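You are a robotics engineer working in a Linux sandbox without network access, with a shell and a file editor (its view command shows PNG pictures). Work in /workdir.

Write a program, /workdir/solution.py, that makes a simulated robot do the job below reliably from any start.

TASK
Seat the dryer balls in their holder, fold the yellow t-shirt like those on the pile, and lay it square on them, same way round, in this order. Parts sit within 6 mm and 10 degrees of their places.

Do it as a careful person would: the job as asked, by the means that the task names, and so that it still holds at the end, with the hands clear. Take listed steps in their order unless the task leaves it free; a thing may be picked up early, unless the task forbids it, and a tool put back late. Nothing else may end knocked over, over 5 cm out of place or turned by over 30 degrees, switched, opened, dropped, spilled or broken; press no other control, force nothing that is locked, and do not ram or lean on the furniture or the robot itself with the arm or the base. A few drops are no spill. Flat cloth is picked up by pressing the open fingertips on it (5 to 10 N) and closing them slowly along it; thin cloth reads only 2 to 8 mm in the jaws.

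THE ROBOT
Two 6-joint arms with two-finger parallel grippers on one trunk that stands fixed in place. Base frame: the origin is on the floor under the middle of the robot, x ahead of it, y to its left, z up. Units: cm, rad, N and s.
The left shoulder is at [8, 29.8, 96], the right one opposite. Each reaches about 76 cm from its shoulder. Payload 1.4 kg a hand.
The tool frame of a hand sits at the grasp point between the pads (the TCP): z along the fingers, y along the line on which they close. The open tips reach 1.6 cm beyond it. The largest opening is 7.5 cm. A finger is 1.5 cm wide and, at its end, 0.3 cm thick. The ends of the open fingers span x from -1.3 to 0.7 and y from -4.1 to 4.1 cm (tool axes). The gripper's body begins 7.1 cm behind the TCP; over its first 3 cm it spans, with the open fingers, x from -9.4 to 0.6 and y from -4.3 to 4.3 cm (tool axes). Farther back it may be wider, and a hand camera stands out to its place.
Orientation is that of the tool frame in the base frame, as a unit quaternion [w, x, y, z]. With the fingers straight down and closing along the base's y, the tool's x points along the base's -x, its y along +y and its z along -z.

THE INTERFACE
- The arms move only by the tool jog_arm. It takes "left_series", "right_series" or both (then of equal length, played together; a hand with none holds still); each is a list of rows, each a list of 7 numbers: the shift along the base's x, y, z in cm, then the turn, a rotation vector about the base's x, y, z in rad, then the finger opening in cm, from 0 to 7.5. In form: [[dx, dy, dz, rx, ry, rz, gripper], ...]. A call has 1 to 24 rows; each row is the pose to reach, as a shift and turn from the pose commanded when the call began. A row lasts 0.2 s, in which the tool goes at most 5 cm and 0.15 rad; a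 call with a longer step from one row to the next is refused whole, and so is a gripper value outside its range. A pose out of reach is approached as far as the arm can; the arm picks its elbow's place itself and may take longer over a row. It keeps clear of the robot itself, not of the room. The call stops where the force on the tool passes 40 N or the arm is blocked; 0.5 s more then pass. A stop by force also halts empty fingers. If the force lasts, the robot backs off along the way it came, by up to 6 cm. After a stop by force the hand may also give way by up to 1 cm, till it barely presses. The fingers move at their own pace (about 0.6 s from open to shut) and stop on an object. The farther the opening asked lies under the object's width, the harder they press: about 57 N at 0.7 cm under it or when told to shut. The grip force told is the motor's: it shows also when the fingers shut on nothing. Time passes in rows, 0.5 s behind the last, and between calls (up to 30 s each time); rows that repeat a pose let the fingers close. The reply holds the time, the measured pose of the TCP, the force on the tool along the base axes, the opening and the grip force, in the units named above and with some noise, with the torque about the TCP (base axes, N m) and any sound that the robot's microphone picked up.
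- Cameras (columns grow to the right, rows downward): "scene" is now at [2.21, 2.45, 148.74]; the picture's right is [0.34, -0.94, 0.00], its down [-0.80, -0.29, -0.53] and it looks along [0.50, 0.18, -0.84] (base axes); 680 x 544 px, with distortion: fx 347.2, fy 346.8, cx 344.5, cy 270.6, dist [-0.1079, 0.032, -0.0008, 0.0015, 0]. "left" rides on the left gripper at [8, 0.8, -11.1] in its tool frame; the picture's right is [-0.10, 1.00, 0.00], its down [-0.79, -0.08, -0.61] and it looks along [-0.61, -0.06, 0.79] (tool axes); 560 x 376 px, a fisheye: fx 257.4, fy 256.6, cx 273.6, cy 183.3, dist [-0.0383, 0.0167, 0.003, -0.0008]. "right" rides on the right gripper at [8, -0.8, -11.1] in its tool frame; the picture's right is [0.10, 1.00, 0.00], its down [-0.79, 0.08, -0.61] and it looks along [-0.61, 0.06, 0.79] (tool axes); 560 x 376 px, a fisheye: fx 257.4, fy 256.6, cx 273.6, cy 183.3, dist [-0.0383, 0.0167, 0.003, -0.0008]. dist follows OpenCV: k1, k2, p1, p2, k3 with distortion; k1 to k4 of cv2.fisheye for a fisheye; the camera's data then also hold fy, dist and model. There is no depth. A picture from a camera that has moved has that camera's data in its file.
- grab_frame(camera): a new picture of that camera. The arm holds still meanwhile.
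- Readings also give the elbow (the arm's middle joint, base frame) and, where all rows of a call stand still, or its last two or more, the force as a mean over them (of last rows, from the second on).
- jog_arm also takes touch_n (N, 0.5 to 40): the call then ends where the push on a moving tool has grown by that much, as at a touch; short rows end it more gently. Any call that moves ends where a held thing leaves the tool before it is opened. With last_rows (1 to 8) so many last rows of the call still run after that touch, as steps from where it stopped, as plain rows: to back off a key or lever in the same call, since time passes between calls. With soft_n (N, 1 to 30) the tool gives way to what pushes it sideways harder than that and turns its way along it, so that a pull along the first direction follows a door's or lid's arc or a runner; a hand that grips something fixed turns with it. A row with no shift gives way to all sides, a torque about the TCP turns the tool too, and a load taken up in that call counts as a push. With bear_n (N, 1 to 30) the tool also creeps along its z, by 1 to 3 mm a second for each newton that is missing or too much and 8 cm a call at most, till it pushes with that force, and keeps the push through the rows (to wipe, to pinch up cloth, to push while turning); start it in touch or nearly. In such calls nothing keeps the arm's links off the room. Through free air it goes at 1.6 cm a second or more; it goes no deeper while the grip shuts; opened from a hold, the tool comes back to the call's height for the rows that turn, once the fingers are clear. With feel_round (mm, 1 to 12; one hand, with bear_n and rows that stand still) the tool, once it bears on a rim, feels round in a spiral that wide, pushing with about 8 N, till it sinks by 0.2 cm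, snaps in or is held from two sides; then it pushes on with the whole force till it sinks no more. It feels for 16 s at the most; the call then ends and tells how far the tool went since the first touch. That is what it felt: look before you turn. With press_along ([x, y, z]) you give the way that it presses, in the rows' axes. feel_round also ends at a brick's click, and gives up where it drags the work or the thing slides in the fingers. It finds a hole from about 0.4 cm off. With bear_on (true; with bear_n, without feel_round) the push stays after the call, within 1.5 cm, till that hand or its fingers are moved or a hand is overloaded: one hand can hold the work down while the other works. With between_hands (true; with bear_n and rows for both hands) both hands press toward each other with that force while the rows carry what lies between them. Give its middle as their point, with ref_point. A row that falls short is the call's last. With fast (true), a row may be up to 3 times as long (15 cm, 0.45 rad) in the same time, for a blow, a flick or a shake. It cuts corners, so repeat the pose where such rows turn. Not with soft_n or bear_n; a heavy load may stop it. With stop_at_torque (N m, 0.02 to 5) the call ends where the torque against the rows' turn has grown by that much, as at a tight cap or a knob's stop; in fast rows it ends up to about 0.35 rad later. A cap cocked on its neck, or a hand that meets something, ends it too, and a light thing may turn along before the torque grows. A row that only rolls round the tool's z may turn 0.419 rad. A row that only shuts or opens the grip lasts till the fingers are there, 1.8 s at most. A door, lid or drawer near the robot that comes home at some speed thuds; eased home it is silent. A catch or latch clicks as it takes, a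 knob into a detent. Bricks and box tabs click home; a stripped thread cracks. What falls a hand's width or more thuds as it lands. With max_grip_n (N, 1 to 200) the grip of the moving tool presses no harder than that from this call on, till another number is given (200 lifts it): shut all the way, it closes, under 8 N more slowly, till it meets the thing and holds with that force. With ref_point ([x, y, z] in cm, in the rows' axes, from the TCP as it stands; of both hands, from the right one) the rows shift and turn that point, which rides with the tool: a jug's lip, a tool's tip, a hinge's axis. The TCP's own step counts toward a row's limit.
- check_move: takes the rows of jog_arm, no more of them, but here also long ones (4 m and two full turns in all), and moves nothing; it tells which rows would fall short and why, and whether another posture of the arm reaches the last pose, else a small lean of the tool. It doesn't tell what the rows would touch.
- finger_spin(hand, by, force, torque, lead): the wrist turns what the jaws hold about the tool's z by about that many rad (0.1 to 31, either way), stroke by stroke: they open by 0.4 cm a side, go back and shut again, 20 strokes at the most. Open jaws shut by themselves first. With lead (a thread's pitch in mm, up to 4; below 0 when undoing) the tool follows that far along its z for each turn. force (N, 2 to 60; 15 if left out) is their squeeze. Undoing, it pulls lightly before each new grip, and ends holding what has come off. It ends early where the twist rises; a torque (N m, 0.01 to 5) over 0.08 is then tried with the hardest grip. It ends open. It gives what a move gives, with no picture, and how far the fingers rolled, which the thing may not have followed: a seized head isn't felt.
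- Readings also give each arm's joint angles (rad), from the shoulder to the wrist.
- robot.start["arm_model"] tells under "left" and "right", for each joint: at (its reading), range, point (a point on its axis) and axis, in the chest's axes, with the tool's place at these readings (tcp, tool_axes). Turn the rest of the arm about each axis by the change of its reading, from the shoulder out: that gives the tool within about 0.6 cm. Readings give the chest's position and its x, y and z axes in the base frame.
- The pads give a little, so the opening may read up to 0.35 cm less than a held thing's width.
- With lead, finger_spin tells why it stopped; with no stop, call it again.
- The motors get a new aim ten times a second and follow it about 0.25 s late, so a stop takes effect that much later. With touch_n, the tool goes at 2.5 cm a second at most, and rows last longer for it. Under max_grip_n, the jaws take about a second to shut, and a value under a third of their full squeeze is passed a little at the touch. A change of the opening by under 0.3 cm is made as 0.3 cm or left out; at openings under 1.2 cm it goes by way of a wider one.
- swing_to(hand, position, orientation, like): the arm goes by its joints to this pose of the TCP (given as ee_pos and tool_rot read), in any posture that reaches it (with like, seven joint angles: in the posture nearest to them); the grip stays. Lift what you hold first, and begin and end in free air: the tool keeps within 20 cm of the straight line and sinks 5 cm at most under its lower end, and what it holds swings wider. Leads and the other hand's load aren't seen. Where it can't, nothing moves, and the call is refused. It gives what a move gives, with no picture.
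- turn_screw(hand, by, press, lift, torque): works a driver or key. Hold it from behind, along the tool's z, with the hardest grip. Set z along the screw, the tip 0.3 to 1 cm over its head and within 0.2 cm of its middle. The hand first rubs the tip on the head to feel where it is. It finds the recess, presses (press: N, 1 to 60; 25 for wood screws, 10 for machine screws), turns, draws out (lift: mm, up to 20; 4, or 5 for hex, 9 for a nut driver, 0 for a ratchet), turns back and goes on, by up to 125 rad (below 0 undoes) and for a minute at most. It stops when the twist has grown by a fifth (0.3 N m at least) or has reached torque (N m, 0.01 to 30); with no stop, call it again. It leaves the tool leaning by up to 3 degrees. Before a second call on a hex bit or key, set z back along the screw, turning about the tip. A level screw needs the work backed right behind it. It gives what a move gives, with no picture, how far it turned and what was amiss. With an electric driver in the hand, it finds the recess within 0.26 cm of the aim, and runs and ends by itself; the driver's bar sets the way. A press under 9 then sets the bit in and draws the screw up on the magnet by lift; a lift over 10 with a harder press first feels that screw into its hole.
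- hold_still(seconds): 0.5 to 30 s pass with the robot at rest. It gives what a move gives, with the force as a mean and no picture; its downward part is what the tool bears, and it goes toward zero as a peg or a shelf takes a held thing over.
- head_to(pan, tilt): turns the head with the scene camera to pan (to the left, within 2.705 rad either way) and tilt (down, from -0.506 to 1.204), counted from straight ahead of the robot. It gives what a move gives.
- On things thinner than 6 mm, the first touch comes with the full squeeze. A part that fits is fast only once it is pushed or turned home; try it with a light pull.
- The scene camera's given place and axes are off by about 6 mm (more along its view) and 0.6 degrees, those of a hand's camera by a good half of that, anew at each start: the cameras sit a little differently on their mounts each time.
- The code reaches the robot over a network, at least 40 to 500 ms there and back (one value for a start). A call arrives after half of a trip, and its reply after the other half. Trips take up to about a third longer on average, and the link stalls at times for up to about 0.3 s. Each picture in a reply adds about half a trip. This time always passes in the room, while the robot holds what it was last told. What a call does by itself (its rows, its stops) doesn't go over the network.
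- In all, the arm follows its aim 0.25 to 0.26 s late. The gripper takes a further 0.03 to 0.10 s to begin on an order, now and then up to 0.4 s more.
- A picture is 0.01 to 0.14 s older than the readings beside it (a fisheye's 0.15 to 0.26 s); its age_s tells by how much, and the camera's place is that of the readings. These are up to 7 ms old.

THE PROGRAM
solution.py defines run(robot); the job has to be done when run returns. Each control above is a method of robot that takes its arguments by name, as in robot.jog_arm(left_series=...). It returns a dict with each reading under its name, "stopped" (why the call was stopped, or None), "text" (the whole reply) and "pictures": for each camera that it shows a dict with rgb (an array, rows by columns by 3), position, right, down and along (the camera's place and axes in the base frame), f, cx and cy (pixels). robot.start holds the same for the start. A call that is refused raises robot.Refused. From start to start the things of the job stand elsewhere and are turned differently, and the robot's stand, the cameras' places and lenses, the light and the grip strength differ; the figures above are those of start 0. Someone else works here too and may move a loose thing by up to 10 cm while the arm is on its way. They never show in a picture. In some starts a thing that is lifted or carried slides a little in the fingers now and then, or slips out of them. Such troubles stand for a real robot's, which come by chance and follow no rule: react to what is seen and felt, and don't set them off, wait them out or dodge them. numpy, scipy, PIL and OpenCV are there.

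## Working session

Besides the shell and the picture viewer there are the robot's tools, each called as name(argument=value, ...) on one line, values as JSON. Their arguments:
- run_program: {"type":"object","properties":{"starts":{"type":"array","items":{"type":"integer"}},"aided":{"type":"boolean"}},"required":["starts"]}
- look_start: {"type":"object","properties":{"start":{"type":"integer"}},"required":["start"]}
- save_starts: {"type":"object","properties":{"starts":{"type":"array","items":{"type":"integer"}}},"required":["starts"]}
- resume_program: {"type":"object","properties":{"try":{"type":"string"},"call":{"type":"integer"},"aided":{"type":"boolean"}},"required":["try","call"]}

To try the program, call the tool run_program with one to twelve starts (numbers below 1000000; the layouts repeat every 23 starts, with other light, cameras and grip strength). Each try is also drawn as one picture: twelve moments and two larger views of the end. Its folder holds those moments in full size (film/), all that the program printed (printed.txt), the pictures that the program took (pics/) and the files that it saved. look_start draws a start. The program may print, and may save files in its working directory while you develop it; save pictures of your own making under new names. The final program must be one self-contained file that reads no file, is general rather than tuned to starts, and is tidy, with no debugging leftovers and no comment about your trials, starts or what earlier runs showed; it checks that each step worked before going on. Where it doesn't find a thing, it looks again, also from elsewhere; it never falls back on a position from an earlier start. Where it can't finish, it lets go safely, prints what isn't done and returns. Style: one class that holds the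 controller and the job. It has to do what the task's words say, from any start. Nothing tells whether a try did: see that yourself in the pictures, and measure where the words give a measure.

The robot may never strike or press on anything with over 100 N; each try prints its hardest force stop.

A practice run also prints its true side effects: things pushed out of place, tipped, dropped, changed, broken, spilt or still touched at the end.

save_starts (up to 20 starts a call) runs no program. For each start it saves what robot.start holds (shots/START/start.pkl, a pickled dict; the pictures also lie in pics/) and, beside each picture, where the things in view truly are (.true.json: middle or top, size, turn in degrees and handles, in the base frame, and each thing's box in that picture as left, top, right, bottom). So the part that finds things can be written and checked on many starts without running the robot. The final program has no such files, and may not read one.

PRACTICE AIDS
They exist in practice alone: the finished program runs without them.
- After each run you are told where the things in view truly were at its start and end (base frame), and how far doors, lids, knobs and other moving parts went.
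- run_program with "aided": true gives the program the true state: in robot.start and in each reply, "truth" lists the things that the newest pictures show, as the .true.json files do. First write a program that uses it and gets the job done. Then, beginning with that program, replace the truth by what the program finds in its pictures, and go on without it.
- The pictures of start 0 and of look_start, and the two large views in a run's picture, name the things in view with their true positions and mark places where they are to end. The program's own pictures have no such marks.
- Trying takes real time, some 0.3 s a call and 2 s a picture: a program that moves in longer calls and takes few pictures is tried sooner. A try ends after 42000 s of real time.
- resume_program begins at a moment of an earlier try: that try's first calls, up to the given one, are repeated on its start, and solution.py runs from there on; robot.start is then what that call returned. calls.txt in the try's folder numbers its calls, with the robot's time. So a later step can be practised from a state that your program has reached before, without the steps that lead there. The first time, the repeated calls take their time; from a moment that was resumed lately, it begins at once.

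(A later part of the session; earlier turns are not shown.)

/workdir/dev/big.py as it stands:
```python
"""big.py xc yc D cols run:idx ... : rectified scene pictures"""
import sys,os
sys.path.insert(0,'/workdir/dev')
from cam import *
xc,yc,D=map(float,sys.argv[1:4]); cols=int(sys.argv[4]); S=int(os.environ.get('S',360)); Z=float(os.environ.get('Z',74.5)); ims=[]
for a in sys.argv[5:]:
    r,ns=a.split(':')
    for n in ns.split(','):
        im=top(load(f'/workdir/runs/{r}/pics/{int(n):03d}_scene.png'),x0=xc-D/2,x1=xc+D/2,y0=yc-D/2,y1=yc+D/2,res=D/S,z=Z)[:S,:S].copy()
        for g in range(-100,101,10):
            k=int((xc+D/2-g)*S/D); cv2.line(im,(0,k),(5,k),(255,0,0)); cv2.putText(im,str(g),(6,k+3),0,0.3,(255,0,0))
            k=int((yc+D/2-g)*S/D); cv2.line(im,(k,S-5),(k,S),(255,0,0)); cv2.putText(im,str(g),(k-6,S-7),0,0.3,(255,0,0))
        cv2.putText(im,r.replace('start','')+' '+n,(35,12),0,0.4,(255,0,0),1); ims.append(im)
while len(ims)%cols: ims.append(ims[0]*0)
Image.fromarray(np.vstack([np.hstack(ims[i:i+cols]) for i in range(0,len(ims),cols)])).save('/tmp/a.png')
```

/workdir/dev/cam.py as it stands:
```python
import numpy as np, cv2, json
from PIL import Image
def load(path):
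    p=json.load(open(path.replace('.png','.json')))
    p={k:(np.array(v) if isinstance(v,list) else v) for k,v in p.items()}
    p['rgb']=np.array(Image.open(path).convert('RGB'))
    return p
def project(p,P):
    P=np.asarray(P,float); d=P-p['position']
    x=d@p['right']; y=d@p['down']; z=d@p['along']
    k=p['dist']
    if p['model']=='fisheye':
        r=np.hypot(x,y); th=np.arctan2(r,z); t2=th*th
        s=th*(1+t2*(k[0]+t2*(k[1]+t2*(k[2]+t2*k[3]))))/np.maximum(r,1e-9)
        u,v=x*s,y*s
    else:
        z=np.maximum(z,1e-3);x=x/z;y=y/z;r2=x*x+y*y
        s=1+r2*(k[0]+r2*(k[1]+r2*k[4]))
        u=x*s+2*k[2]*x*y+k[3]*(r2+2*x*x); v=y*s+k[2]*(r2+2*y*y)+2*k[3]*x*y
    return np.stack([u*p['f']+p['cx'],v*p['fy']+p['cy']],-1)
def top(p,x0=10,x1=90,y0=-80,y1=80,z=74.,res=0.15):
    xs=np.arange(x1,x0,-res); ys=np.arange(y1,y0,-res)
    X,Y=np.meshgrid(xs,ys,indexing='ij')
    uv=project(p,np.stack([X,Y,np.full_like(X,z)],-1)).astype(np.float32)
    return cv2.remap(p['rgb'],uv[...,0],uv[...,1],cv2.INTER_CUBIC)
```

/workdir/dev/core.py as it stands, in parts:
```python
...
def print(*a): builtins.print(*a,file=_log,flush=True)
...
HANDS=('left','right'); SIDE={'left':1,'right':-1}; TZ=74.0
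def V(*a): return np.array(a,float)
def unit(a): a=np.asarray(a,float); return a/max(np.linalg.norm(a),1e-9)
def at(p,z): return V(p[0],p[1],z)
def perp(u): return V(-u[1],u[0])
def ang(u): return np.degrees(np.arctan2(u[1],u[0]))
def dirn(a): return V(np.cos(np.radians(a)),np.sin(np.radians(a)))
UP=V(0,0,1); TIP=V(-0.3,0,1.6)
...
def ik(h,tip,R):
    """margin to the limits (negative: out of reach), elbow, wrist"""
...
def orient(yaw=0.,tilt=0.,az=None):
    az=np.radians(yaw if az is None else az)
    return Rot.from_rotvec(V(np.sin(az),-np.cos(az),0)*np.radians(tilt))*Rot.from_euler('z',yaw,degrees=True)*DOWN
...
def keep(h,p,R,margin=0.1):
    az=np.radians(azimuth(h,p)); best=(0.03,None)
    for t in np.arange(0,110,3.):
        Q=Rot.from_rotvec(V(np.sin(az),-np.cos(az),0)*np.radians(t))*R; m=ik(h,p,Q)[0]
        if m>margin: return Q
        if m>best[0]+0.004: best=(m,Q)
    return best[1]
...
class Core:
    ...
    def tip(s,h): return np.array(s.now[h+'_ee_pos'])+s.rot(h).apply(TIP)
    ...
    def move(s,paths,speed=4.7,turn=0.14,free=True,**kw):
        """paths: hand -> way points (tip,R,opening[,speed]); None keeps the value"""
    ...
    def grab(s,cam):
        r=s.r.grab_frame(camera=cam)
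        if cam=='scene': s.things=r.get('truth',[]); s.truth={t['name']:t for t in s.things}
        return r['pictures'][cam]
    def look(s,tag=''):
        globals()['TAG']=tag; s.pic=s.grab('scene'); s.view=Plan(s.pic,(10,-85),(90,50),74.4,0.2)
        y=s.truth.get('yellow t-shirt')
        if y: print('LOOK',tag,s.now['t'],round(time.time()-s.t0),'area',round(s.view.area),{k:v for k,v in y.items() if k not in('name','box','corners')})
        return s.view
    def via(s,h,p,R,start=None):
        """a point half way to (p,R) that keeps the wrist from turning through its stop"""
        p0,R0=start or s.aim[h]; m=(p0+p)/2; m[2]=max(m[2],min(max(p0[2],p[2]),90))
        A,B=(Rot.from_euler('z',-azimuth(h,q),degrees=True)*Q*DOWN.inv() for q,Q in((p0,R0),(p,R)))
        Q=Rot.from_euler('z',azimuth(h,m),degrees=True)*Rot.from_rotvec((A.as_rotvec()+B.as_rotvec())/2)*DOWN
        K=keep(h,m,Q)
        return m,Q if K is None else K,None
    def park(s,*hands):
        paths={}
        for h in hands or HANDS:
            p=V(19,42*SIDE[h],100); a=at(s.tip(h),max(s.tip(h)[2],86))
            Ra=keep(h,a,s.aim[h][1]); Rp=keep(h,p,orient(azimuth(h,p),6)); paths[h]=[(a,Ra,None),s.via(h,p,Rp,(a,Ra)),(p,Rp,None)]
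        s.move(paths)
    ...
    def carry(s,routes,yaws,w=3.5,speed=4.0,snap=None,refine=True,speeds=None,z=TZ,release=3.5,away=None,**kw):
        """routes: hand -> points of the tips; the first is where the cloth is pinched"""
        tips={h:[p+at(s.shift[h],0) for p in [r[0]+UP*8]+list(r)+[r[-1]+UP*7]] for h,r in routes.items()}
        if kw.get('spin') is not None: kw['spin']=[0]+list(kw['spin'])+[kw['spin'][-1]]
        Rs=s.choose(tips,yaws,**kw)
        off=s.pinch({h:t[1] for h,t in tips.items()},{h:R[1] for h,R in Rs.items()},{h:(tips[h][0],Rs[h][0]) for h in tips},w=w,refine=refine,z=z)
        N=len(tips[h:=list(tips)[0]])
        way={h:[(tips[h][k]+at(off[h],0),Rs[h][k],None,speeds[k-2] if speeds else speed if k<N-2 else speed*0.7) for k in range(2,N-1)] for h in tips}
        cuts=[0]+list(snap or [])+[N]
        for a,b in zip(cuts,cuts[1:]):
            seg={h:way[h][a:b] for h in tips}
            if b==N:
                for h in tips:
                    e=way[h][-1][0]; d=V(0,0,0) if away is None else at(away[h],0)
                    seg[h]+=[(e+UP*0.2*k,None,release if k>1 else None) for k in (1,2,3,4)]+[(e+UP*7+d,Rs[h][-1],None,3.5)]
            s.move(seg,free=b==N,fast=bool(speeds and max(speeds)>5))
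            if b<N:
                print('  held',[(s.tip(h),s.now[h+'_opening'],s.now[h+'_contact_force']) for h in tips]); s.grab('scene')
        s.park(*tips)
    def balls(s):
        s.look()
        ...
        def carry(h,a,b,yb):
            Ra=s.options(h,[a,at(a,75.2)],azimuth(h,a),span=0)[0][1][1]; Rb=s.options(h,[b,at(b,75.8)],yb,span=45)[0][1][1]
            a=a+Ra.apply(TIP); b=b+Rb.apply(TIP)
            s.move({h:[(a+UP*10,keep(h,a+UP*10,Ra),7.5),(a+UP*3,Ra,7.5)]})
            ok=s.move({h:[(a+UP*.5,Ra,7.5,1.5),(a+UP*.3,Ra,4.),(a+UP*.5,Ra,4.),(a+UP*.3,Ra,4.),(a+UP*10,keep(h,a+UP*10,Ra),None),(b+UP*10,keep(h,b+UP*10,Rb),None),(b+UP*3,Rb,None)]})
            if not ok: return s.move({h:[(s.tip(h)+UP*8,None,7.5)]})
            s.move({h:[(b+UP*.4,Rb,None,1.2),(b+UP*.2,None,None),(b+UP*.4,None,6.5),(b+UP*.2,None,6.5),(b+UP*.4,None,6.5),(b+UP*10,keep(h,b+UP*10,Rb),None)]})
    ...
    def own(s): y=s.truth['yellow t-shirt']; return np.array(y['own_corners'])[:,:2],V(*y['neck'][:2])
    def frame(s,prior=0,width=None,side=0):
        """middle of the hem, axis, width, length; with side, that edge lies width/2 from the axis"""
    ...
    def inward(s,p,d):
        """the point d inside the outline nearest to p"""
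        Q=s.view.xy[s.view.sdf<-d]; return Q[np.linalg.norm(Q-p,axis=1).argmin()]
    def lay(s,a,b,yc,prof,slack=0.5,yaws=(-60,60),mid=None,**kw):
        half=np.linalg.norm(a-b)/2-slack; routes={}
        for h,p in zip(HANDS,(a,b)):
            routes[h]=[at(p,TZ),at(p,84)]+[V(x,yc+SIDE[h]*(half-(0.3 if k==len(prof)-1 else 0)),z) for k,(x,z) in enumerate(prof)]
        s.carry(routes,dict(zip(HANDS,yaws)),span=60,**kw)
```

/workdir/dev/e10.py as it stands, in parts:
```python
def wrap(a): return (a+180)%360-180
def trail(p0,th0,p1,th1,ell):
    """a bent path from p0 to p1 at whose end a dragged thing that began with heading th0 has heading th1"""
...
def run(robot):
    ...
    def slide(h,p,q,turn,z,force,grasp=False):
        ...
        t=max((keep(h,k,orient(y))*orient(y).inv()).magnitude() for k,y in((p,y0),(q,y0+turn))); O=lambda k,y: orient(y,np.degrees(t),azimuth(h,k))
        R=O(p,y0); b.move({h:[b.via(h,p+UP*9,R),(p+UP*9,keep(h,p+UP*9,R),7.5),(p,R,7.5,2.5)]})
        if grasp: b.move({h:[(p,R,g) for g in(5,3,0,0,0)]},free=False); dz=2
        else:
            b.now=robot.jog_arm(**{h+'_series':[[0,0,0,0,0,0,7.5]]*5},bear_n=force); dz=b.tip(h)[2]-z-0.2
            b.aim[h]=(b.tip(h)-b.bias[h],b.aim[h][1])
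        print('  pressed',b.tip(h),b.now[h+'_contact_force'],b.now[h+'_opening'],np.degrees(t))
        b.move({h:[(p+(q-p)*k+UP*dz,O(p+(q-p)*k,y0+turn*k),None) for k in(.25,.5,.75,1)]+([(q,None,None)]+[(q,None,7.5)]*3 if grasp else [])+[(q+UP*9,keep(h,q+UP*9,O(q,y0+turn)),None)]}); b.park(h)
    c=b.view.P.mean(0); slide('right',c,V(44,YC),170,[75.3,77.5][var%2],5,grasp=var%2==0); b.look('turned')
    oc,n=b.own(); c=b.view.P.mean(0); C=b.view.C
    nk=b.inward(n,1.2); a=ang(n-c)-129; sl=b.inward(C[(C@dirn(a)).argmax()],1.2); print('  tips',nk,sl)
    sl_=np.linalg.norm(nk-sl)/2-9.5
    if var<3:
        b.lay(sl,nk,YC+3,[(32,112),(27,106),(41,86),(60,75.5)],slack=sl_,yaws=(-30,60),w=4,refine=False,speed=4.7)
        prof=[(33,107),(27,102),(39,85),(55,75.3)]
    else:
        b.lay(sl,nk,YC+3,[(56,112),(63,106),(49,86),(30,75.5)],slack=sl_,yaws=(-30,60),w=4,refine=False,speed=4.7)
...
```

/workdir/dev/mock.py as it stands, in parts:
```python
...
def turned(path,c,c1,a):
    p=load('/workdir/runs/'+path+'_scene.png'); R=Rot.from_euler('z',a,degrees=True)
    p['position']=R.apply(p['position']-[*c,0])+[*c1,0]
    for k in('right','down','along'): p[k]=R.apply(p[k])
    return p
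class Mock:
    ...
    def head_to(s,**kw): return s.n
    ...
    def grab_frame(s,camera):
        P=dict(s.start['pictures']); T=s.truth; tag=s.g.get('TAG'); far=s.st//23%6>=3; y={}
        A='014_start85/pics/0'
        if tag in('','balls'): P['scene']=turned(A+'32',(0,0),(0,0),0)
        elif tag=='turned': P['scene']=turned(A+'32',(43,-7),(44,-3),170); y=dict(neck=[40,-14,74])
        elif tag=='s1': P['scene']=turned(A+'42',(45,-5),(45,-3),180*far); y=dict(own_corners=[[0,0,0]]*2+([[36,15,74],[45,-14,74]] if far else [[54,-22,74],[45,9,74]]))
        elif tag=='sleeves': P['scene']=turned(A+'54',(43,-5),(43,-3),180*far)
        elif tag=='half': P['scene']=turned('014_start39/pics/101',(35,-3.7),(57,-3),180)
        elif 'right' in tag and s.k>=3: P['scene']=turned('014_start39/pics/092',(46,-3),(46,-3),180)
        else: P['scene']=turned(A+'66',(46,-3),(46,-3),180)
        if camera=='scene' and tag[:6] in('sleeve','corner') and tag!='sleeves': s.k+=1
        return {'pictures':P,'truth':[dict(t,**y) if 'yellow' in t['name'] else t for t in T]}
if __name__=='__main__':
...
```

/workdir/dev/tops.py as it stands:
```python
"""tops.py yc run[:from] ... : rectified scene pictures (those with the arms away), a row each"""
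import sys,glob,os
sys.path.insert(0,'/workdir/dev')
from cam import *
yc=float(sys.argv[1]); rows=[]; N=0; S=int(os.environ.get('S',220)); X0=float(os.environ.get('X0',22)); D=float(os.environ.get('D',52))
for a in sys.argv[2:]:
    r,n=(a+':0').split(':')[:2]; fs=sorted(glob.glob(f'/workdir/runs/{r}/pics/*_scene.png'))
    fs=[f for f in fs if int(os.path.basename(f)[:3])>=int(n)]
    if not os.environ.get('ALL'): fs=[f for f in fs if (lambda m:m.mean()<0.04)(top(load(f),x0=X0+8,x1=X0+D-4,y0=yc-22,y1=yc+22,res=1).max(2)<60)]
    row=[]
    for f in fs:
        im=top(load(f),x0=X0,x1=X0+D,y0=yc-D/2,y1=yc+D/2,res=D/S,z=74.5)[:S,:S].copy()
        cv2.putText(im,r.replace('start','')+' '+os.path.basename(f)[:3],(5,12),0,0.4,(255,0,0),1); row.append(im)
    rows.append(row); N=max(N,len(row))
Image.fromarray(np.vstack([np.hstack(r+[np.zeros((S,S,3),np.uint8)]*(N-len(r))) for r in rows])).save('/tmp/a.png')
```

```bash
cd /workdir; grep -B6 "left the tool" runs/015_start108/log.txt runs/015_start62/log.txt | cut -c1-150 | sed "s/{'centre.*//"; python3 - <<'E'
s=open('dev/core.py').read()
s=s.replace("""        N=len(tips[h:=list(tips)[0]])
""","""        N=len(tips[h:=list(tips)[0]])
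        if min(s.now[h+'_opening'] for h in tips)<0.1:
            print('  EMPTY'); s.move({h:[(tips[h][1]+UP*.5,None,w)]*3+[(tips[h][0],Rs[h][0],None)] for h in tips}); s.park(*tips); return False
""")
s=s.replace("""            s.move(seg,free=b==N,fast=bool(speeds and max(speeds)>5))
""","""            if not s.move(seg,free=b==N,fast=bool(speeds and max(speeds)>5)):
                s.move({h:[w for w in way[h][-1:]]+[(None,None,release)]*3+[(way[h][-1][0]+UP*7,Rs[h][-1],None)] for h in tips}); s.park(*tips); return False
""")
s=s.replace("""        s.park(*tips)
    def balls""","""        s.park(*tips); return True
    def balls""")
s=s.replace("+[(e+UP*7+d,Rs[h][-1],None,3.5)]","+[(e+UP*2.5+d,Rs[h][-1],None,2),(e+UP*7+d,Rs[h][-1],None,3.5)]")
s=s.replace("        s.carry(routes,dict(zip(HANDS,yaws)),span=60,**kw)","        return s.carry(routes,dict(zip(HANDS,yaws)),span=60,**kw)")
open('dev/core.py','w').write(s)
e=open('dev/e10.py').read()
head=e[:e.index("    c=b.view.P.mean(0); slide(")]
open('dev/e11.py','w').write(head+'''    T=var>=3
    def again(f,tag):
        for k in range(2):
            ok=f(); b.look(tag)
            if ok: break
    if T: c=b.view.P.mean(0); slide('right',c,V(44,YC),180,77.5,5); b.look('turned')
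    def s1():
        oc,n=b.own(); c=b.view.P.mean(0); C=b.view.C
        nk=n+unit(c-n)*2; a=ang(n-c)-129; sl=b.inward(C[(C@dirn(a)).argmax()],1.2); print('  tips',nk,sl); k=np.linalg.norm(nk-sl)/2-9.5
        if T: return b.lay(sl,nk,YC+3,[(58,112),(65,106),(50,86),(31,75.5)],slack=k,yaws=(30,120),w=4,speed=4.7)
        return b.lay(nk,sl,YC-3,[(32,112),(27,106),(41,86),(59,75.5)],slack=k,yaws=(-60,30),w=4,speed=4.7)
    again(s1,'s1')
    def s2():
        oc,n=b.own(); o=[b.inward(p,1.0) for p in sorted(oc[2:],key=lambda p:-p[1])]
        return b.lay(*o,YC,[(53,107),(60,102),(47,85),(31,75.3)] if T else [(33,107),(27,102),(39,85),(55,75.3)],slack=np.linalg.norm(o[0]-o[1])/2-19.5,yaws=(-45,45),speed=4.5)
    again(s2,'sleeves')
    def s3():
        o,u,W,L=b.frame(180*T); C=b.view.C; C=C[(C-o)@u<9]
        pts=sorted([b.inward(C[(C@(-u+sg*perp(u))).argmax()],1.1) for sg in (1,-1)],key=lambda p:-p[1])
        return b.lay(*pts,YC,[(36,114),(25,113),(35,104),(52,85),(64,75.3)] if T else [(56,114),(70.5,113),(59,104),(41,85),(28,75.3)],slack=-0.3,yaws=(-75,75),speed=4.5,away={h:V(1.5*(2*T-1),0) for h in HANDS})
    again(s3,'hem')
    F=8.6; yaw=180*T; o=u=v=L=None; S={h:SIDE[h]*(1-2*T) for h in HANDS}
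    def axes(width=None,side=0):
        nonlocal o,u,v,yaw,L
        o,u,w,L=b.frame(yaw,width,side); v=perp(u); yaw=ang(u); return w
    W=lambda a,bb,z=74: at(o+u*a+v*bb,z)
    def sleeve(h,slope):
        C=np.c_[(b.view.C-o)@u,(b.view.C-o)@v*S[h]]; up=C[(C[:,0]>16)&(C[:,1]>14.5)]
        if len(up)<3: up=C[(C[:,0]>22)&(C[:,0]<30)]
        k=up[:,1]-slope*up[:,0]; q=up[k>k.max()-0.9].mean(0); q=b.inward(W(q[0],S[h]*q[1])[:2],0.9); q=V((q-o)@u,(q-o)@v*S[h]); print('  sleeve',h,q); return q
    Wd=axes(); q={h:sleeve(h,0) for h in HANDS}
    if q['left'][1]+q['right'][1]<38 and var!=2:
        b.carry({h:[W(q[h][0],S[h]*q[h][1]),W(q[h][0],S[h]*q[h][1],79),W(27.5,S[h]*min(q[h][1]+4,20.5),79),W(27.5,S[h]*min(q[h][1]+4,20.5),75.3)] for h in HANDS},{h:0 for h in HANDS},speed=3,span=30,away={h:V(0,1.5*SIDE[h]) for h in HANDS}); b.look('stretch'); Wd=axes()
    def side(h):
        sg=S[h]; a,e=sleeve(h,[0.6,1.3,1.3,0.6,1.3,0][var]); e1=2*F-e+[4,4,3,3.5,3.5,3.5][var]; a1=a+[2,1.5,2.5,3,1.5,4][var]; m=(e+e1)/2; r=(e-e1)/2
        route=[W(a,sg*e)]+[W(a+(a1-a)*t/180,sg*(m+r*np.cos(np.radians(t))),74.8+r*0.95*np.sin(np.radians(t))) for t in (35,80,130)]+[W(a1,sg*e1,75.9)]
        return b.carry({h:route},{h:wrap(yaw+180*T)},speed=3.2,span=30,away={h:V(0,-1.5*SIDE[h])},spin=[Rot.from_rotvec(V(1,0,0)*SIDE[h]*np.radians(35*k)) for k in(0,0,.3,.7,1)])
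    again(lambda:side('left'),'sleeveleft'); axes(Wd,-S['left']); again(lambda:side('right'),'sleeveright')
    def over(a0,a1):
        f=(a0+a1)/2; r=f-a0
        return [(a0,74)]+[(f-r*np.cos(t),74.5+abs(r)*.8*np.sin(t)) for t in np.radians([30,60,90,120,150])]+[(a1,76.8)]
    def half():
        Wd=axes(); C=np.c_[(b.view.C-o)@u,(b.view.C-o)@v]; routes={}; print('  widths',[np.ptp(C[abs(C[:,0]-a)<.5,1]).round(1) for a in(2,10,18,26,32)])
        top=C[C[:,0]>L-5]; mid=(top[:,1].min()+top[:,1].max())/2
        for h in HANDS:
            if T:
                e=S[h]*6.7; t=top[abs(top[:,1]-mid-e)<1.0,0].max()-1.0; routes[h]=[W(a,e+mid*(1-k/6),z) for k,(a,z) in enumerate(over(t,L-t+0.5))]
            else:
                e=S[h]*min(Wd/2-1.8,7.5); t=C[abs(C[:,1]-e)<1.0,0].min()+0.9; routes[h]=[W(a,e+mid*k/6,z) for k,(a,z) in enumerate(over(t,L-5.5))]
        return b.carry(routes,{'left':-80,'right':80},span=30,lean=25,speed=3.5,refine=False,w=4,away={h:V(2,0) for h in HANDS})
    again(half,'half')
    def packet(yaw):
        C=b.view.C; a=min(yaw+np.arange(-40,41.),key=lambda a:np.ptp(C@dirn(a))*np.ptp(C@dirn(a+90))); u=dirn(a); A=C@u; B=C@perp(u)
        c=u*(A.min()+A.max())/2+perp(u)*(B.min()+B.max())/2; print('  packet',c,a,round(np.ptp(B),1),round(np.ptp(A),1)); return c,u,np.ptp(B),np.ptp(A)
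    c,u,Wd,L=packet(0); v=perp(u); yaw=ang(u); h='right'
    PC=V(47.6,-49.7); ph=-25; d=dirn(ph); dv=perp(d)
    if var<4:
        t=[35,10,35,35][var]; w=5; E=c-u*L/2+b.shift[h]; R=orient(yaw+90,t,yaw); sn,cs=np.sin(np.radians(t)),np.cos(np.radians(t))
        if ik(h,at(E+u*2,74),R)[0]<0.05: R=keep(h,at(E+u*2,74),R)
        p=at(E+u*(w/2*cs-1.2),74+w/2*sn); K=lambda p,R:(p,keep(h,p,R),None)
        b.move({h:[b.via(h,p+UP*9,R),(p+UP*9,keep(h,p+UP*9,R),w),(p+UP*3,R,w,3)]}); b.grab(h); q=at(E+u*1.8,73.9)
        b.move({h:[(p+UP*.3,R,w,1.2),(p-UP*.2,R,w)]+[(p+(q-p)*k-UP*.2,R,g) for k,g in((.3,w),(.55,3.8),(.8,2.6),(1,1.4),(1,0),(1,0),(1,0))]},free=False)
        print('  closed',b.tip(h),q,b.now[h+'_contact_force'],b.now[h+'_opening'])
        H=L-1.0; top=78.2; y1=ph+(90 if T else -90); m=V(40,-28)
        b.move({h:[K(at(q[:2]+u*2,81),R),K(at(q[:2]+u*7,74+H-3),orient(yaw+90,15,yaw)),K(at(q[:2]+u*8,top+H+4),orient(yaw+90)),K(at(m,top+H+4),orient((yaw+90+y1)/2))]},speed=3.5); b.grab('scene'); b.grab('left')
        P=lambda s_,z:at(PC+b.shift[h]+d*(10-s_),top+z)
        b.move({h:[K(P(2,H+4),orient(y1)),K(P(-3,H+2),orient(y1))]},speed=3.5); b.grab('scene')
        e=P(10+L/2-1.8,1.3); Re=orient(y1,40,ph)
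        b.move({h:[K(P(-3,H-.5),orient(y1)),K(P(2,H-1.5),orient(y1,10,ph)),K(P(8,H-5.5),orient(y1,20,ph)),K(P(13.5,6.5),orient(y1,35,ph)),K(e,Re)]+[(e+UP*.3*k,None,3.5) for k in(1,2,3)]+[(e+UP*2-at(d,0)*3,None,None),(e+UP*8-at(d,0)*5,None,None)]},speed=2.5); b.park(h)
    else:
        p0=b.inward(c-u*L/2-v*Wd/2,1.1); r=V((p0-c)@u,(p0-c)@v); p1=PC+d*r[0]+dv*r[1]; th0=ang(p0-c); g=unit(PC-p1); H=2*np.linalg.norm(r)+1
        if var==4:
            route=[at(p0,74),at(p0+(c-p0)*.4,74+H*.6),at(c,78+H+2),at(p1+g*(H+2),78+H+2),at(p1+g*(H+1),78+H-1),at(p1+g*(H-5),78+H-3),at(p1+g*10,78+12.5),at(p1+g*4,78+6),at(p1,79.5)]
            b.carry({h:route},{h:wrap(th0+90)},spin=[0,0,0]+[ph-yaw]*6,span=30,speed=3,w=4,snap=[3],refine=False)
        else:
            Tr=trail(p0,th0,p1+g*12,th0+ph-yaw,10)[::2]; route=[at(p,z) for (p,_),z in zip(Tr,[74,84,90,94,94,93])]+[at(p1+g*5,85),at(p1,79.5)]
            b.carry({h:route},{h:wrap(th0+90)},spin=[t-th0 for _,t in Tr]+[ph-yaw]*2,span=30,speed=2.5,w=4,snap=[5],refine=False)
    b.look('end'); robot.head_to(pan=-0.7,tilt=0.95); b.look('end')
''')
m=open('dev/mock.py').read()
a=m.index("        A='014_start85"); b=m.index("        return {'pictures':P,'truth':[dict")
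m=m[:a]+"""        A='014_start85/pics/0'; B='015_start85/pics/'
        if tag in('','balls'): P['scene']=turned(A+'32',(0,0),(0,0),0)
        elif tag=='turned': P['scene']=turned(A+'32',(43,-7),(44,-3),170); y=dict(neck=[40,-14,74])
        elif tag=='s1': P['scene']=turned(A+'42',(45,-5),(45,-3),180*far); y=dict(own_corners=[[0,0,0]]*2+([[36,15,74],[45,-14,74]] if far else [[54,-22,74],[45,9,74]]))
        elif tag=='sleeves': P['scene']=turned(A+'54',(43,-5),(43,-3),180*far)
        elif tag=='hem': P['scene']=turned(A+'66',(46,-3),(46,-3),180*far)
        elif tag=='half': P['scene']=turned('014_start39/pics/101',(35,-3.7),(57,-3),180)
        else: P['scene']=turned(B+{'sleeveleft':'082','sleeveright':'098'}.get(tag,'074'),(48,-3),(46,-3),180*(not far))
        if tag=='sleeveleft' and not far: P['scene']=turned(B+'074',(48,-3),(46,-3),180)
"""+m[b:]
open('dev/mock.py','w').write(m)
E
cat dev/core.py dev/e11.py > solution.py; python3 dev/mock.py 16 39 62 85 108 131 2>&1 | tail -40
```

```text
runs/015_start108/log.txt-LOOK  60.7 136 area 291 
runs/015_start108/log.txt-LOOK balls 60.7 138 area 291 
runs/015_start108/log.txt-  pressed [42.9 -7.5 75.7] [0.7, -0.1, 2.8] 1.18 0.0
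runs/015_start108/log.txt-LOOK turned 81.4 555 area 316 
runs/015_start108/log.txt-  tips [ 39.6 -14.4] [40.   6.2]
runs/015_start108/log.txt-  style [(-30, 0), (60, 20)] gap 17.1
runs/015_start108/log.txt:stopped: stopped in row 9 (right hand): the held thing left the tool; the commanded pose is now the measured one []
--
runs/015_start108/log.txt-LOOK s1 100.9 768 area 349 
runs/015_start108/log.txt-  style [(-60, 0), (45, 43)] gap 14.0
runs/015_start108/log.txt-  offset left [0.3 0.1] n 128 cost 0.2
runs/015_start108/log.txt-  offset right [0.5 0.3] n 141 cost 0.72
runs/015_start108/log.txt-  closed left 109.6 [43.9 13.8 74.4] want [43.9 13.7] [-1.2, 0.7, 5.0] 0.22
runs/015_start108/log.txt-  closed right 109.6 [36.6 14.4 76.8] want [35.  11.8] [-1.4, -1.5, 5.5] 0.51
runs/015_start108/log.txt:stopped: stopped in row 22 (left hand): the held thing left the tool; the commanded pose is now the measured one []
== 16
142.9
== 39
141.7
== 62
129.1
== 85
158.2
== 108
153.2
== 131
154.2
```

```bash
cd /workdir; V=1 python3 dev/mock.py 16 131 2>&1 | grep -v "offset\|closed [lr]" | sed "s/{'centre.*//" | cut -c1-140 | grep -v "^  frame"
```

```text
== 16
LOOK balls 2.9 0 area 283 
  tips [44.7  2.2] [ 50.8 -15.8]
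  style [(-60, 20), (30, 0)] gap 17.7
LOOK s1 22.2 1 area 736 
  style [(-45, 0), (45, 20)] gap 22.2
LOOK sleeves 39.7 1 area 749 
  style [(-75, 0), (75, 0)] gap 17.0
LOOK hem 60.4 2 area 947 
  sleeve left [25.3 15.6]
  sleeve right [22.3 17.6]
  style [(0, 10), (0, 0)] gap 32.7
LOOK stretch 72.8 2 area 1095 
  sleeve left [24.2 19. ]
  style [(2, 0)] gap 99
LOOK sleeveleft 86.4 2 area 1095 
  sleeve right [24.7 19.1]
  style [(5, 10)] gap 99
LOOK sleeveright 100.2 2 area 604 
  widths [np.float64(19.0), np.float64(17.8), np.float64(16.0), np.float64(15.2), np.float64(14.6)]
  style [(-80, 28), (80, 28)] gap 18.6
LOOK half 118.1 3 area 350 
  packet [57.  -3.1] 0.0 19.8 20.0
  closed [49.  -1.6 73.7] [49.  -1.6 73.9] [0.1, -0.4, 0.1] 0.3
LOOK end 142.9 3 area 1095 
LOOK end 142.9 3 area 1095 
142.9
== 131
LOOK balls 2.9 0 area 283 
  pressed [42.9 -7.3 77.5] [0.1, -0.4, 0.1] 7.5 0.0
LOOK turned 19.8 0 area 283 
  tips [ 40.7 -12.1] [37.8  7. ]
  style [(30, 0), (120, 20)] gap 16.8
LOOK s1 41.1 1 area 736 
  style [(-45, 0), (45, 0)] gap 20.0
LOOK sleeves 58.2 1 area 749 
  style [(-75, 0), (75, 10)] gap 19.6
LOOK hem 77.9 2 area 947 
  sleeve left [22.3 17.6]
  sleeve right [25.3 15.6]
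  style [(0, 0), (0, 0)] gap 33.5
LOOK stretch 89.5 2 area 1095 
  sleeve left [28.3 19.5]
  style [(2, 0)] gap 99
LOOK sleeveleft 102.9 2 area 851 
  sleeve right [27.3 21.3]
  style [(0, 0)] gap 99
LOOK sleeveright 116.1 2 area 604 
  widths [np.float64(19.0), np.float64(17.8), np.float64(16.0), np.float64(15.2), np.float64(14.6)]
  style [(-80, 28), (80, 28)] gap 17.6
LOOK half 134.6 3 area 350 
  packet [57.  -3.1] 0.0 19.8 20.0
  trail [ 74.4 -58.4] 0.9794140187822791 73.85411633791225 56.84964359360905
  style [(-45, 0)] gap 99
  held [(array([ 46.9, -49.5,  93. ]), 0.3, [0.1, -0.4, 0.1])]
LOOK end 154.2 3 area 1095 
LOOK end 154.2 3 area 1095 
154.2
```

run_program(starts=[16,39,62,85,108,131], aided=true)

```text
start 16: the program ran to its end; ended at 215 s after 94 calls; force stops 0; side effects: none; picture: runs/016_start16/film.png
truly, at the start (base frame, cm): ball holder middle [49.9, 32.3, 75.0], turned 148.0 degrees; dryer ball middle [36.7, 14.5, 76.3], turned 28.0 degrees; dryer ball middle [55.5, 12.7, 76.3], turned 153.0 degrees; dryer ball middle [40.9, -21.6, 76.3], turned 107.0 degrees; yellow t-shirt middle [42.9, -7.6, 76.4], its own corners (two of the hem, then the upper outer ends) [[41.5, -5.2, 74.2], [37.8, -0.2, 74.3], [40.0, 0.4, 74.4], [47.9, -12.8, 74.1]], the middle of its top edge [45.1, 4.2, 74.2], 26% lying open
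truly, at the end (base frame, cm): ball holder middle [49.9, 32.3, 75.0], turned 148.0 degrees; dryer ball middle [53.2, 37.7, 76.9], turned 113.0 degrees; dryer ball middle [49.6, 32.1, 77.1], turned -131.0 degrees; dryer ball middle [46.3, 26.7, 76.9], turned -119.0 degrees; yellow t-shirt middle [52.8, -47.6, 79.5], its own corners (two of the hem, then the upper outer ends) [[53.2, -48.3, 79.6], [50.7, -49.4, 78.2], [57.6, -44.8, 77.2], [58.3, -42.8, 74.6]], the middle of its top edge [51.7, -50.3, 78.6], 25% lying open; folded red t-shirt middle [47.6, -49.7, 77.0], turned -115.0 degrees; folded teal t-shirt middle [47.4, -50.6, 75.0], turned -118.0 degrees

start 39: the program ran to its end; ended at 242 s after 104 calls; force stops 0; side effects: none; picture: runs/016_start39/film.png
truly, at the start (base frame, cm): ball holder middle [49.9, 32.3, 75.0], turned 148.0 degrees; dryer ball middle [36.7, 14.5, 76.3], turned 28.0 degrees; dryer ball middle [55.5, 12.7, 76.3], turned 153.0 degrees; dryer ball middle [40.9, -21.6, 76.3], turned 107.0 degrees; yellow t-shirt middle [42.9, -7.6, 76.4], its own corners (two of the hem, then the upper outer ends) [[41.5, -5.2, 74.2], [37.8, -0.2, 74.3], [40.0, 0.4, 74.4], [47.9, -12.8, 74.1]], the middle of its top edge [45.1, 4.2, 74.2], 26% lying open
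truly, at the end (base frame, cm): ball holder middle [49.9, 32.3, 75.0], turned 148.0 degrees; dryer ball middle [53.5, 37.9, 76.9], turned 113.0 degrees; dryer ball middle [50.0, 32.8, 77.0], turned -135.0 degrees; dryer ball middle [46.3, 26.6, 76.9], turned -114.0 degrees; yellow t-shirt middle [49.6, -48.8, 80.1], its own corners (two of the hem, then the upper outer ends) [[53.8, -44.5, 78.2], [49.3, -57.5, 79.2], [51.0, -56.6, 78.2], [59.2, -46.6, 77.8]], the middle of its top edge [55.3, -52.6, 78.9], 29% lying open; folded red t-shirt middle [47.6, -49.7, 77.0], turned -115.0 degrees; folded teal t-shirt middle [47.4, -50.6, 75.0], turned -117.0 degrees

start 62: the program ran to its end; ended at 198 s after 85 calls; force stops 0; side effects: none; picture: runs/016_start62/film.png
truly, at the start (base frame, cm): ball holder middle [49.9, 32.3, 75.0], turned 148.0 degrees; dryer ball middle [36.7, 14.5, 76.3], turned 28.0 degrees; dryer ball middle [55.5, 12.7, 76.3], turned 153.0 degrees; dryer ball middle [40.9, -21.6, 76.3], turned 107.0 degrees; yellow t-shirt middle [42.9, -7.6, 76.4], its own corners (two of the hem, then the upper outer ends) [[41.5, -5.2, 74.2], [37.8, -0.2, 74.3], [40.0, 0.4, 74.4], [47.9, -12.8, 74.1]], the middle of its top edge [45.1, 4.2, 74.2], 26% lying open
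truly, at the end (base frame, cm): ball holder middle [49.9, 32.3, 75.0], turned 148.0 degrees; dryer ball middle [53.2, 37.7, 76.9], turned 112.0 degrees; dryer ball middle [49.6, 32.0, 77.0], turned -132.0 degrees; dryer ball middle [46.3, 26.7, 76.9], turned -122.0 degrees; yellow t-shirt middle [51.1, -48.9, 79.3], its own corners (two of the hem, then the upper outer ends) [[58.8, -49.9, 78.3], [51.0, -53.3, 78.6], [50.4, -54.9, 78.2], [56.1, -41.9, 74.6]], the middle of its top edge [58.3, -52.4, 78.9], 30% lying open; folded red t-shirt middle [47.6, -49.7, 77.0], turned -115.0 degrees; folded teal t-shirt middle [47.4, -50.6, 75.0], turned -118.0 degrees

start 85: the program ran to its end; ended at 227 s after 100 calls; force stops 0; side effects: none; picture: runs/016_start85/film.png
truly, at the start (base frame, cm): ball holder middle [49.9, 32.3, 75.0], turned 148.0 degrees; dryer ball middle [36.7, 14.5, 76.3], turned 28.0 degrees; dryer ball middle [55.5, 12.7, 76.3], turned 153.0 degrees; dryer ball middle [40.9, -21.6, 76.3], turned 107.0 degrees; yellow t-shirt middle [42.9, -7.6, 76.4], its own corners (two of the hem, then the upper outer ends) [[41.5, -5.2, 74.2], [37.8, -0.2, 74.3], [40.0, 0.4, 74.4], [47.9, -12.8, 74.1]], the middle of its top edge [45.1, 4.2, 74.2], 26% lying open
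truly, at the end (base frame, cm): ball holder middle [49.9, 32.3, 75.0], turned 148.0 degrees; dryer ball middle [53.3, 37.7, 76.9], turned 112.0 degrees; dryer ball middle [49.6, 32.1, 77.1], turned -131.0 degrees; dryer ball middle [46.4, 26.7, 76.9], turned -114.0 degrees; yellow t-shirt middle [51.1, -48.8, 79.3], its own corners (two of the hem, then the upper outer ends) [[55.4, -49.8, 78.2], [56.8, -56.4, 78.3], [51.4, -50.1, 80.6], [59.5, -42.5, 74.9]], the middle of its top edge [56.9, -54.8, 81.2], 27% lying open; folded red t-shirt middle [47.6, -49.7, 77.0], turned -115.0 degrees; folded teal t-shirt middle [47.5, -50.7, 75.0], turned -118.0 degrees

start 108: the program ran to its end; ended at 243 s after 104 calls; force stops 0; side effects: none; picture: runs/016_start108/film.png
truly, at the start (base frame, cm): ball holder middle [49.9, 32.3, 75.0], turned 148.0 degrees; dryer ball middle [36.7, 14.5, 76.3], turned 28.0 degrees; dryer ball middle [55.5, 12.7, 76.3], turned 153.0 degrees; dryer ball middle [40.9, -21.6, 76.3], turned 107.0 degrees; yellow t-shirt middle [42.9, -7.6, 76.4], its own corners (two of the hem, then the upper outer ends) [[41.5, -5.2, 74.2], [37.8, -0.2, 74.3], [40.0, 0.4, 74.4], [47.9, -12.8, 74.1]], the middle of its top edge [45.1, 4.2, 74.2], 26% lying open
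truly, at the end (base frame, cm): ball holder middle [49.6, 32.6, 75.0], turned 150.0 degrees; dryer ball middle [53.0, 37.9, 76.9], turned 115.0 degrees; dryer ball middle [49.4, 32.2, 77.1], turned -129.0 degrees; dryer ball middle [46.3, 27.2, 76.9], turned -118.0 degrees; yellow t-shirt middle [49.7, -43.8, 78.2], its own corners (two of the hem, then the upper outer ends) [[61.0, -36.3, 74.3], [45.7, -51.7, 78.4], [48.1, -45.2, 80.0], [55.9, -39.0, 74.5]], the middle of its top edge [58.6, -44.1, 76.5], 31% lying open; folded red t-shirt middle [47.6, -49.7, 77.0], turned -115.0 degrees; folded teal t-shirt middle [47.5, -50.7, 75.0], turned -118.0 degrees

start 131: the program crashed; ended at 179 s after 76 calls; force stops 0; side effects: none; picture: runs/016_start131/film.png
truly, at the start (base frame, cm): ball holder middle [49.9, 32.3, 75.0], turned 148.0 degrees; dryer ball middle [36.7, 14.5, 76.3], turned 28.0 degrees; dryer ball middle [55.5, 12.7, 76.3], turned 153.0 degrees; dryer ball middle [40.9, -21.6, 76.3], turned 107.0 degrees; yellow t-shirt middle [42.9, -7.6, 76.4], its own corners (two of the hem, then the upper outer ends) [[41.5, -5.2, 74.2], [37.8, -0.2, 74.3], [40.0, 0.4, 74.4], [47.9, -12.8, 74.1]], the middle of its top edge [45.1, 4.2, 74.2], 26% lying open
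truly, at the end (base frame, cm): ball holder middle [49.9, 32.3, 75.0], turned 148.0 degrees; dryer ball middle [53.2, 37.8, 76.9], turned 113.0 degrees; dryer ball middle [50.2, 32.7, 77.0], turned -134.0 degrees; dryer ball middle [46.4, 26.9, 76.9], turned -120.0 degrees; yellow t-shirt middle [42.7, -4.6, 74.8], its own corners (two of the hem, then the upper outer ends) [[57.3, 8.2, 74.2], [59.5, -17.2, 74.2], [32.9, -3.9, 76.8], [32.3, -4.6, 74.8]], the middle of its top edge [26.2, -3.9, 74.1], 60% lying open; folded red t-shirt middle [47.6, -49.7, 77.0], turned -115.0 degrees; folded teal t-shirt middle [47.5, -50.7, 75.0], turned -118.0 degrees
Traceback (most recent call last):
  File "solution.py", line 349, in run
    again(half,'half')
    ~~~~~^^^^^^^^^^^^^
  File "solution.py", line 302, in again
    ok=f(); b.look(tag)
  File "solution.py", line 348, in half
    return b.carry(routes,{'left':-80,'right':80},span=30,lean=25,speed=3.5,refine=False,w=4,away={h:V(2,0) for h in HANDS})
           ~~~~~~~^^^^^^^^^^^^^^^^^^^^^^^^^^^^^^^^^^^^^^^^^^^^^^^^^^^^^^^^^^^^^^^^^^^^^^^^^^^^^^^^^^^^^^^^^^^^^^^^^^^^^^^^^^
  File "solution.py", line 211, in carry
    Rs=s.choose(tips,yaws,**kw)
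  File "solution.py", line 156, in choose
    raise Stop('no way to hold the hands')
<run_path>.Stop: no way to hold the hands
```

```bash
cd /workdir; cat > dev/tags.py <<'E'
"""tags.py run... : scene pictures of the LOOK lines, rectified, a row a run; env TAGS, S, D, XC, YC"""
import sys,glob,os,re
sys.path.insert(0,'/workdir/dev')
from cam import *
E=os.environ.get; S=int(E('S',170)); rows=[]; want=E('TAGS','').split()
for r in sys.argv[1:]:
    d='/workdir/runs/'+r; fs=sorted(glob.glob(d+'/pics/*_scene.png')); row=[]
    if not os.path.exists(d+'/looks.txt'): continue
    for l in open(d+'/looks.txt'):
        tag,*pos=l.split(); pos=np.array(pos,float)
E
rm dev/tags.py; S=165 X0=20 D=56 python3 dev/tops.py -3 016_start16:34 016_start39:34 016_start62:34 016_start85:34 016_start108:34 016_start131:34; grep -h "stopped\|EMPTY" runs/016_*/log.txt | cut -c1-250
```

```text
  EMPTY
stopped: None ['right hand out of reach, approached as far as the arm can: row 9 (row 9: the arm would meet the other arm; short by 1.2 cm and 0.0 rad)']
stopped: None ['left hand out of reach, approached as far as the arm can: row 10 (row 10: the arm would meet the other arm; short by 2.1 cm and 0.0 rad)']
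stopped: None ['left hand out of reach, approached as far as the arm can: row 1 (row 1: the arm would meet the other arm; short by 0.4 cm and 0.0 rad)']
stopped: None ['left hand out of reach, approached as far as the arm can: row 3 (row 3: the arm would meet the other arm; short by 2.6 cm and 0.0 rad)']
```

View /tmp/a.png

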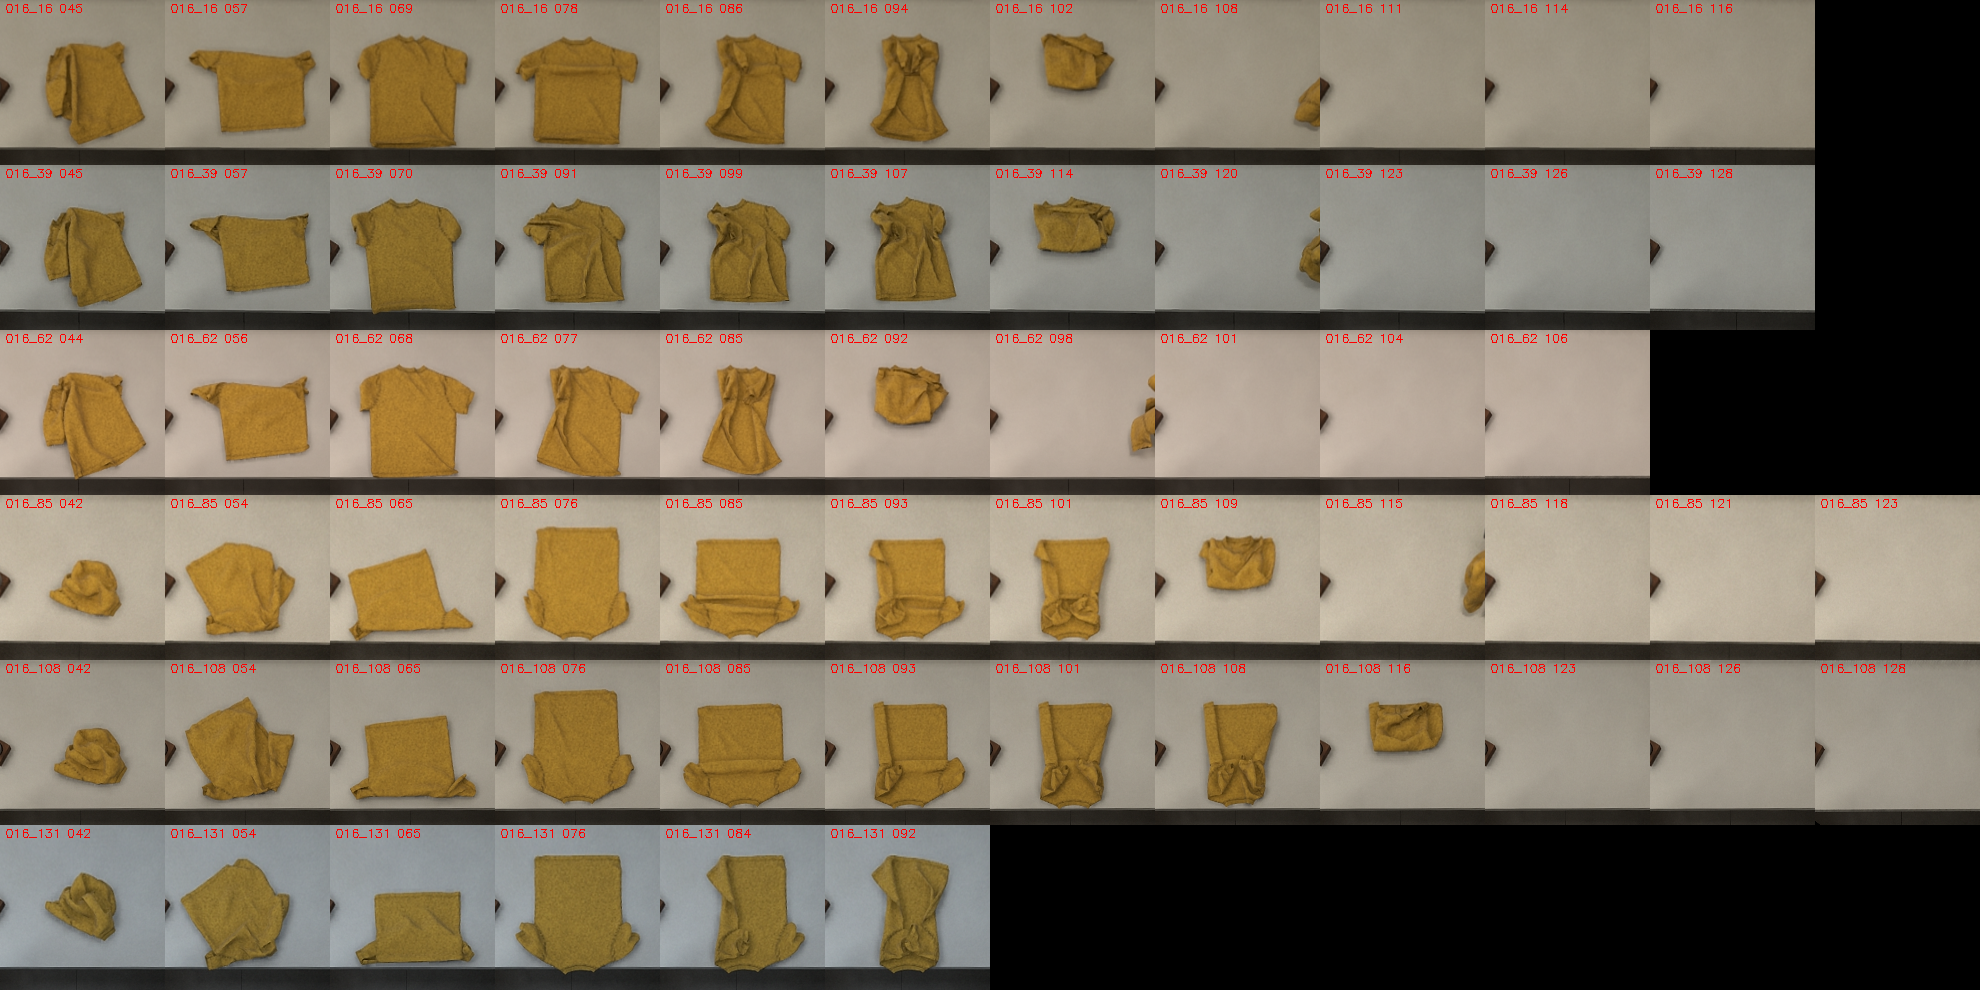

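```bash
cd /workdir; Z=79 S=270 python3 dev/big.py 50 -48 40 5 016_start16:116 016_start39:128 016_start62:106 016_start85:123 016_start108:128; cp /tmp/a.png /tmp/b.png;  S=270 python3 dev/big.py 53 -3 40 5 016_start16:102 016_start39:114 016_start62:92 016_start85:109 016_start108:116; python3 - <<'E'
from PIL import Image; import numpy as np,glob,sys
sys.path.insert(0,'/workdir/dev')
from cam import *
row=[]
for r,n in (('16',108),('39',120),('62',98),('85',115),('108',123)):
    p=load(f'/workdir/runs/016_start{r}/pics/{n:03d}_scene.png'); u,v=project(p,[42,-28,92] if r!='108' else [53,-35,92]).astype(int)
    row.append(cv2.resize(p['rgb'][max(v-90,0):max(v-90,0)+180,u-90:u+90],(270,270),interpolation=cv2.INTER_CUBIC))
Image.fromarray(np.vstack([np.array(Image.open('/tmp/a.png')),np.hstack(row),np.array(Image.open('/tmp/b.png'))])).save('/tmp/a.png')
E
grep -h "LOOK end" runs/016_*/log.txt | sed "s/'own_corners.*//" | cut -c1-120
```

```text
LOOK end 240.3 2102 area 407 {'centre': [49.7, -43.8, 78.2], 'top_z': 82.1, 
LOOK end 240.3 2107 area 395 {'centre': [49.7, -43.8, 78.2], 'top_z': 82.1, 
LOOK end 213.0 1939 area 351 {'centre': [52.8, -47.6, 79.5], 'top_z': 82.7, 
LOOK end 213.0 1944 area 345 {'centre': [52.8, -47.6, 79.5], 'top_z': 82.7, 
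LOOK end 239.2 2053 area 376 {'centre': [49.6, -48.8, 80.1], 'top_z': 83.5, 
LOOK end 239.2 2059 area 377 {'centre': [49.6, -48.8, 80.1], 'top_z': 83.5, 
LOOK end 195.9 1674 area 405 {'centre': [51.1, -48.9, 79.3], 'top_z': 83.1, 
LOOK end 195.9 1679 area 398 {'centre': [51.1, -48.9, 79.3], 'top_z': 83.1, 
LOOK end 224.9 2060 area 353 {'centre': [51.1, -48.8, 79.3], 'top_z': 82.8, 
LOOK end 224.9 2065 area 347 {'centre': [51.1, -48.8, 79.3], 'top_z': 82.8, 
```

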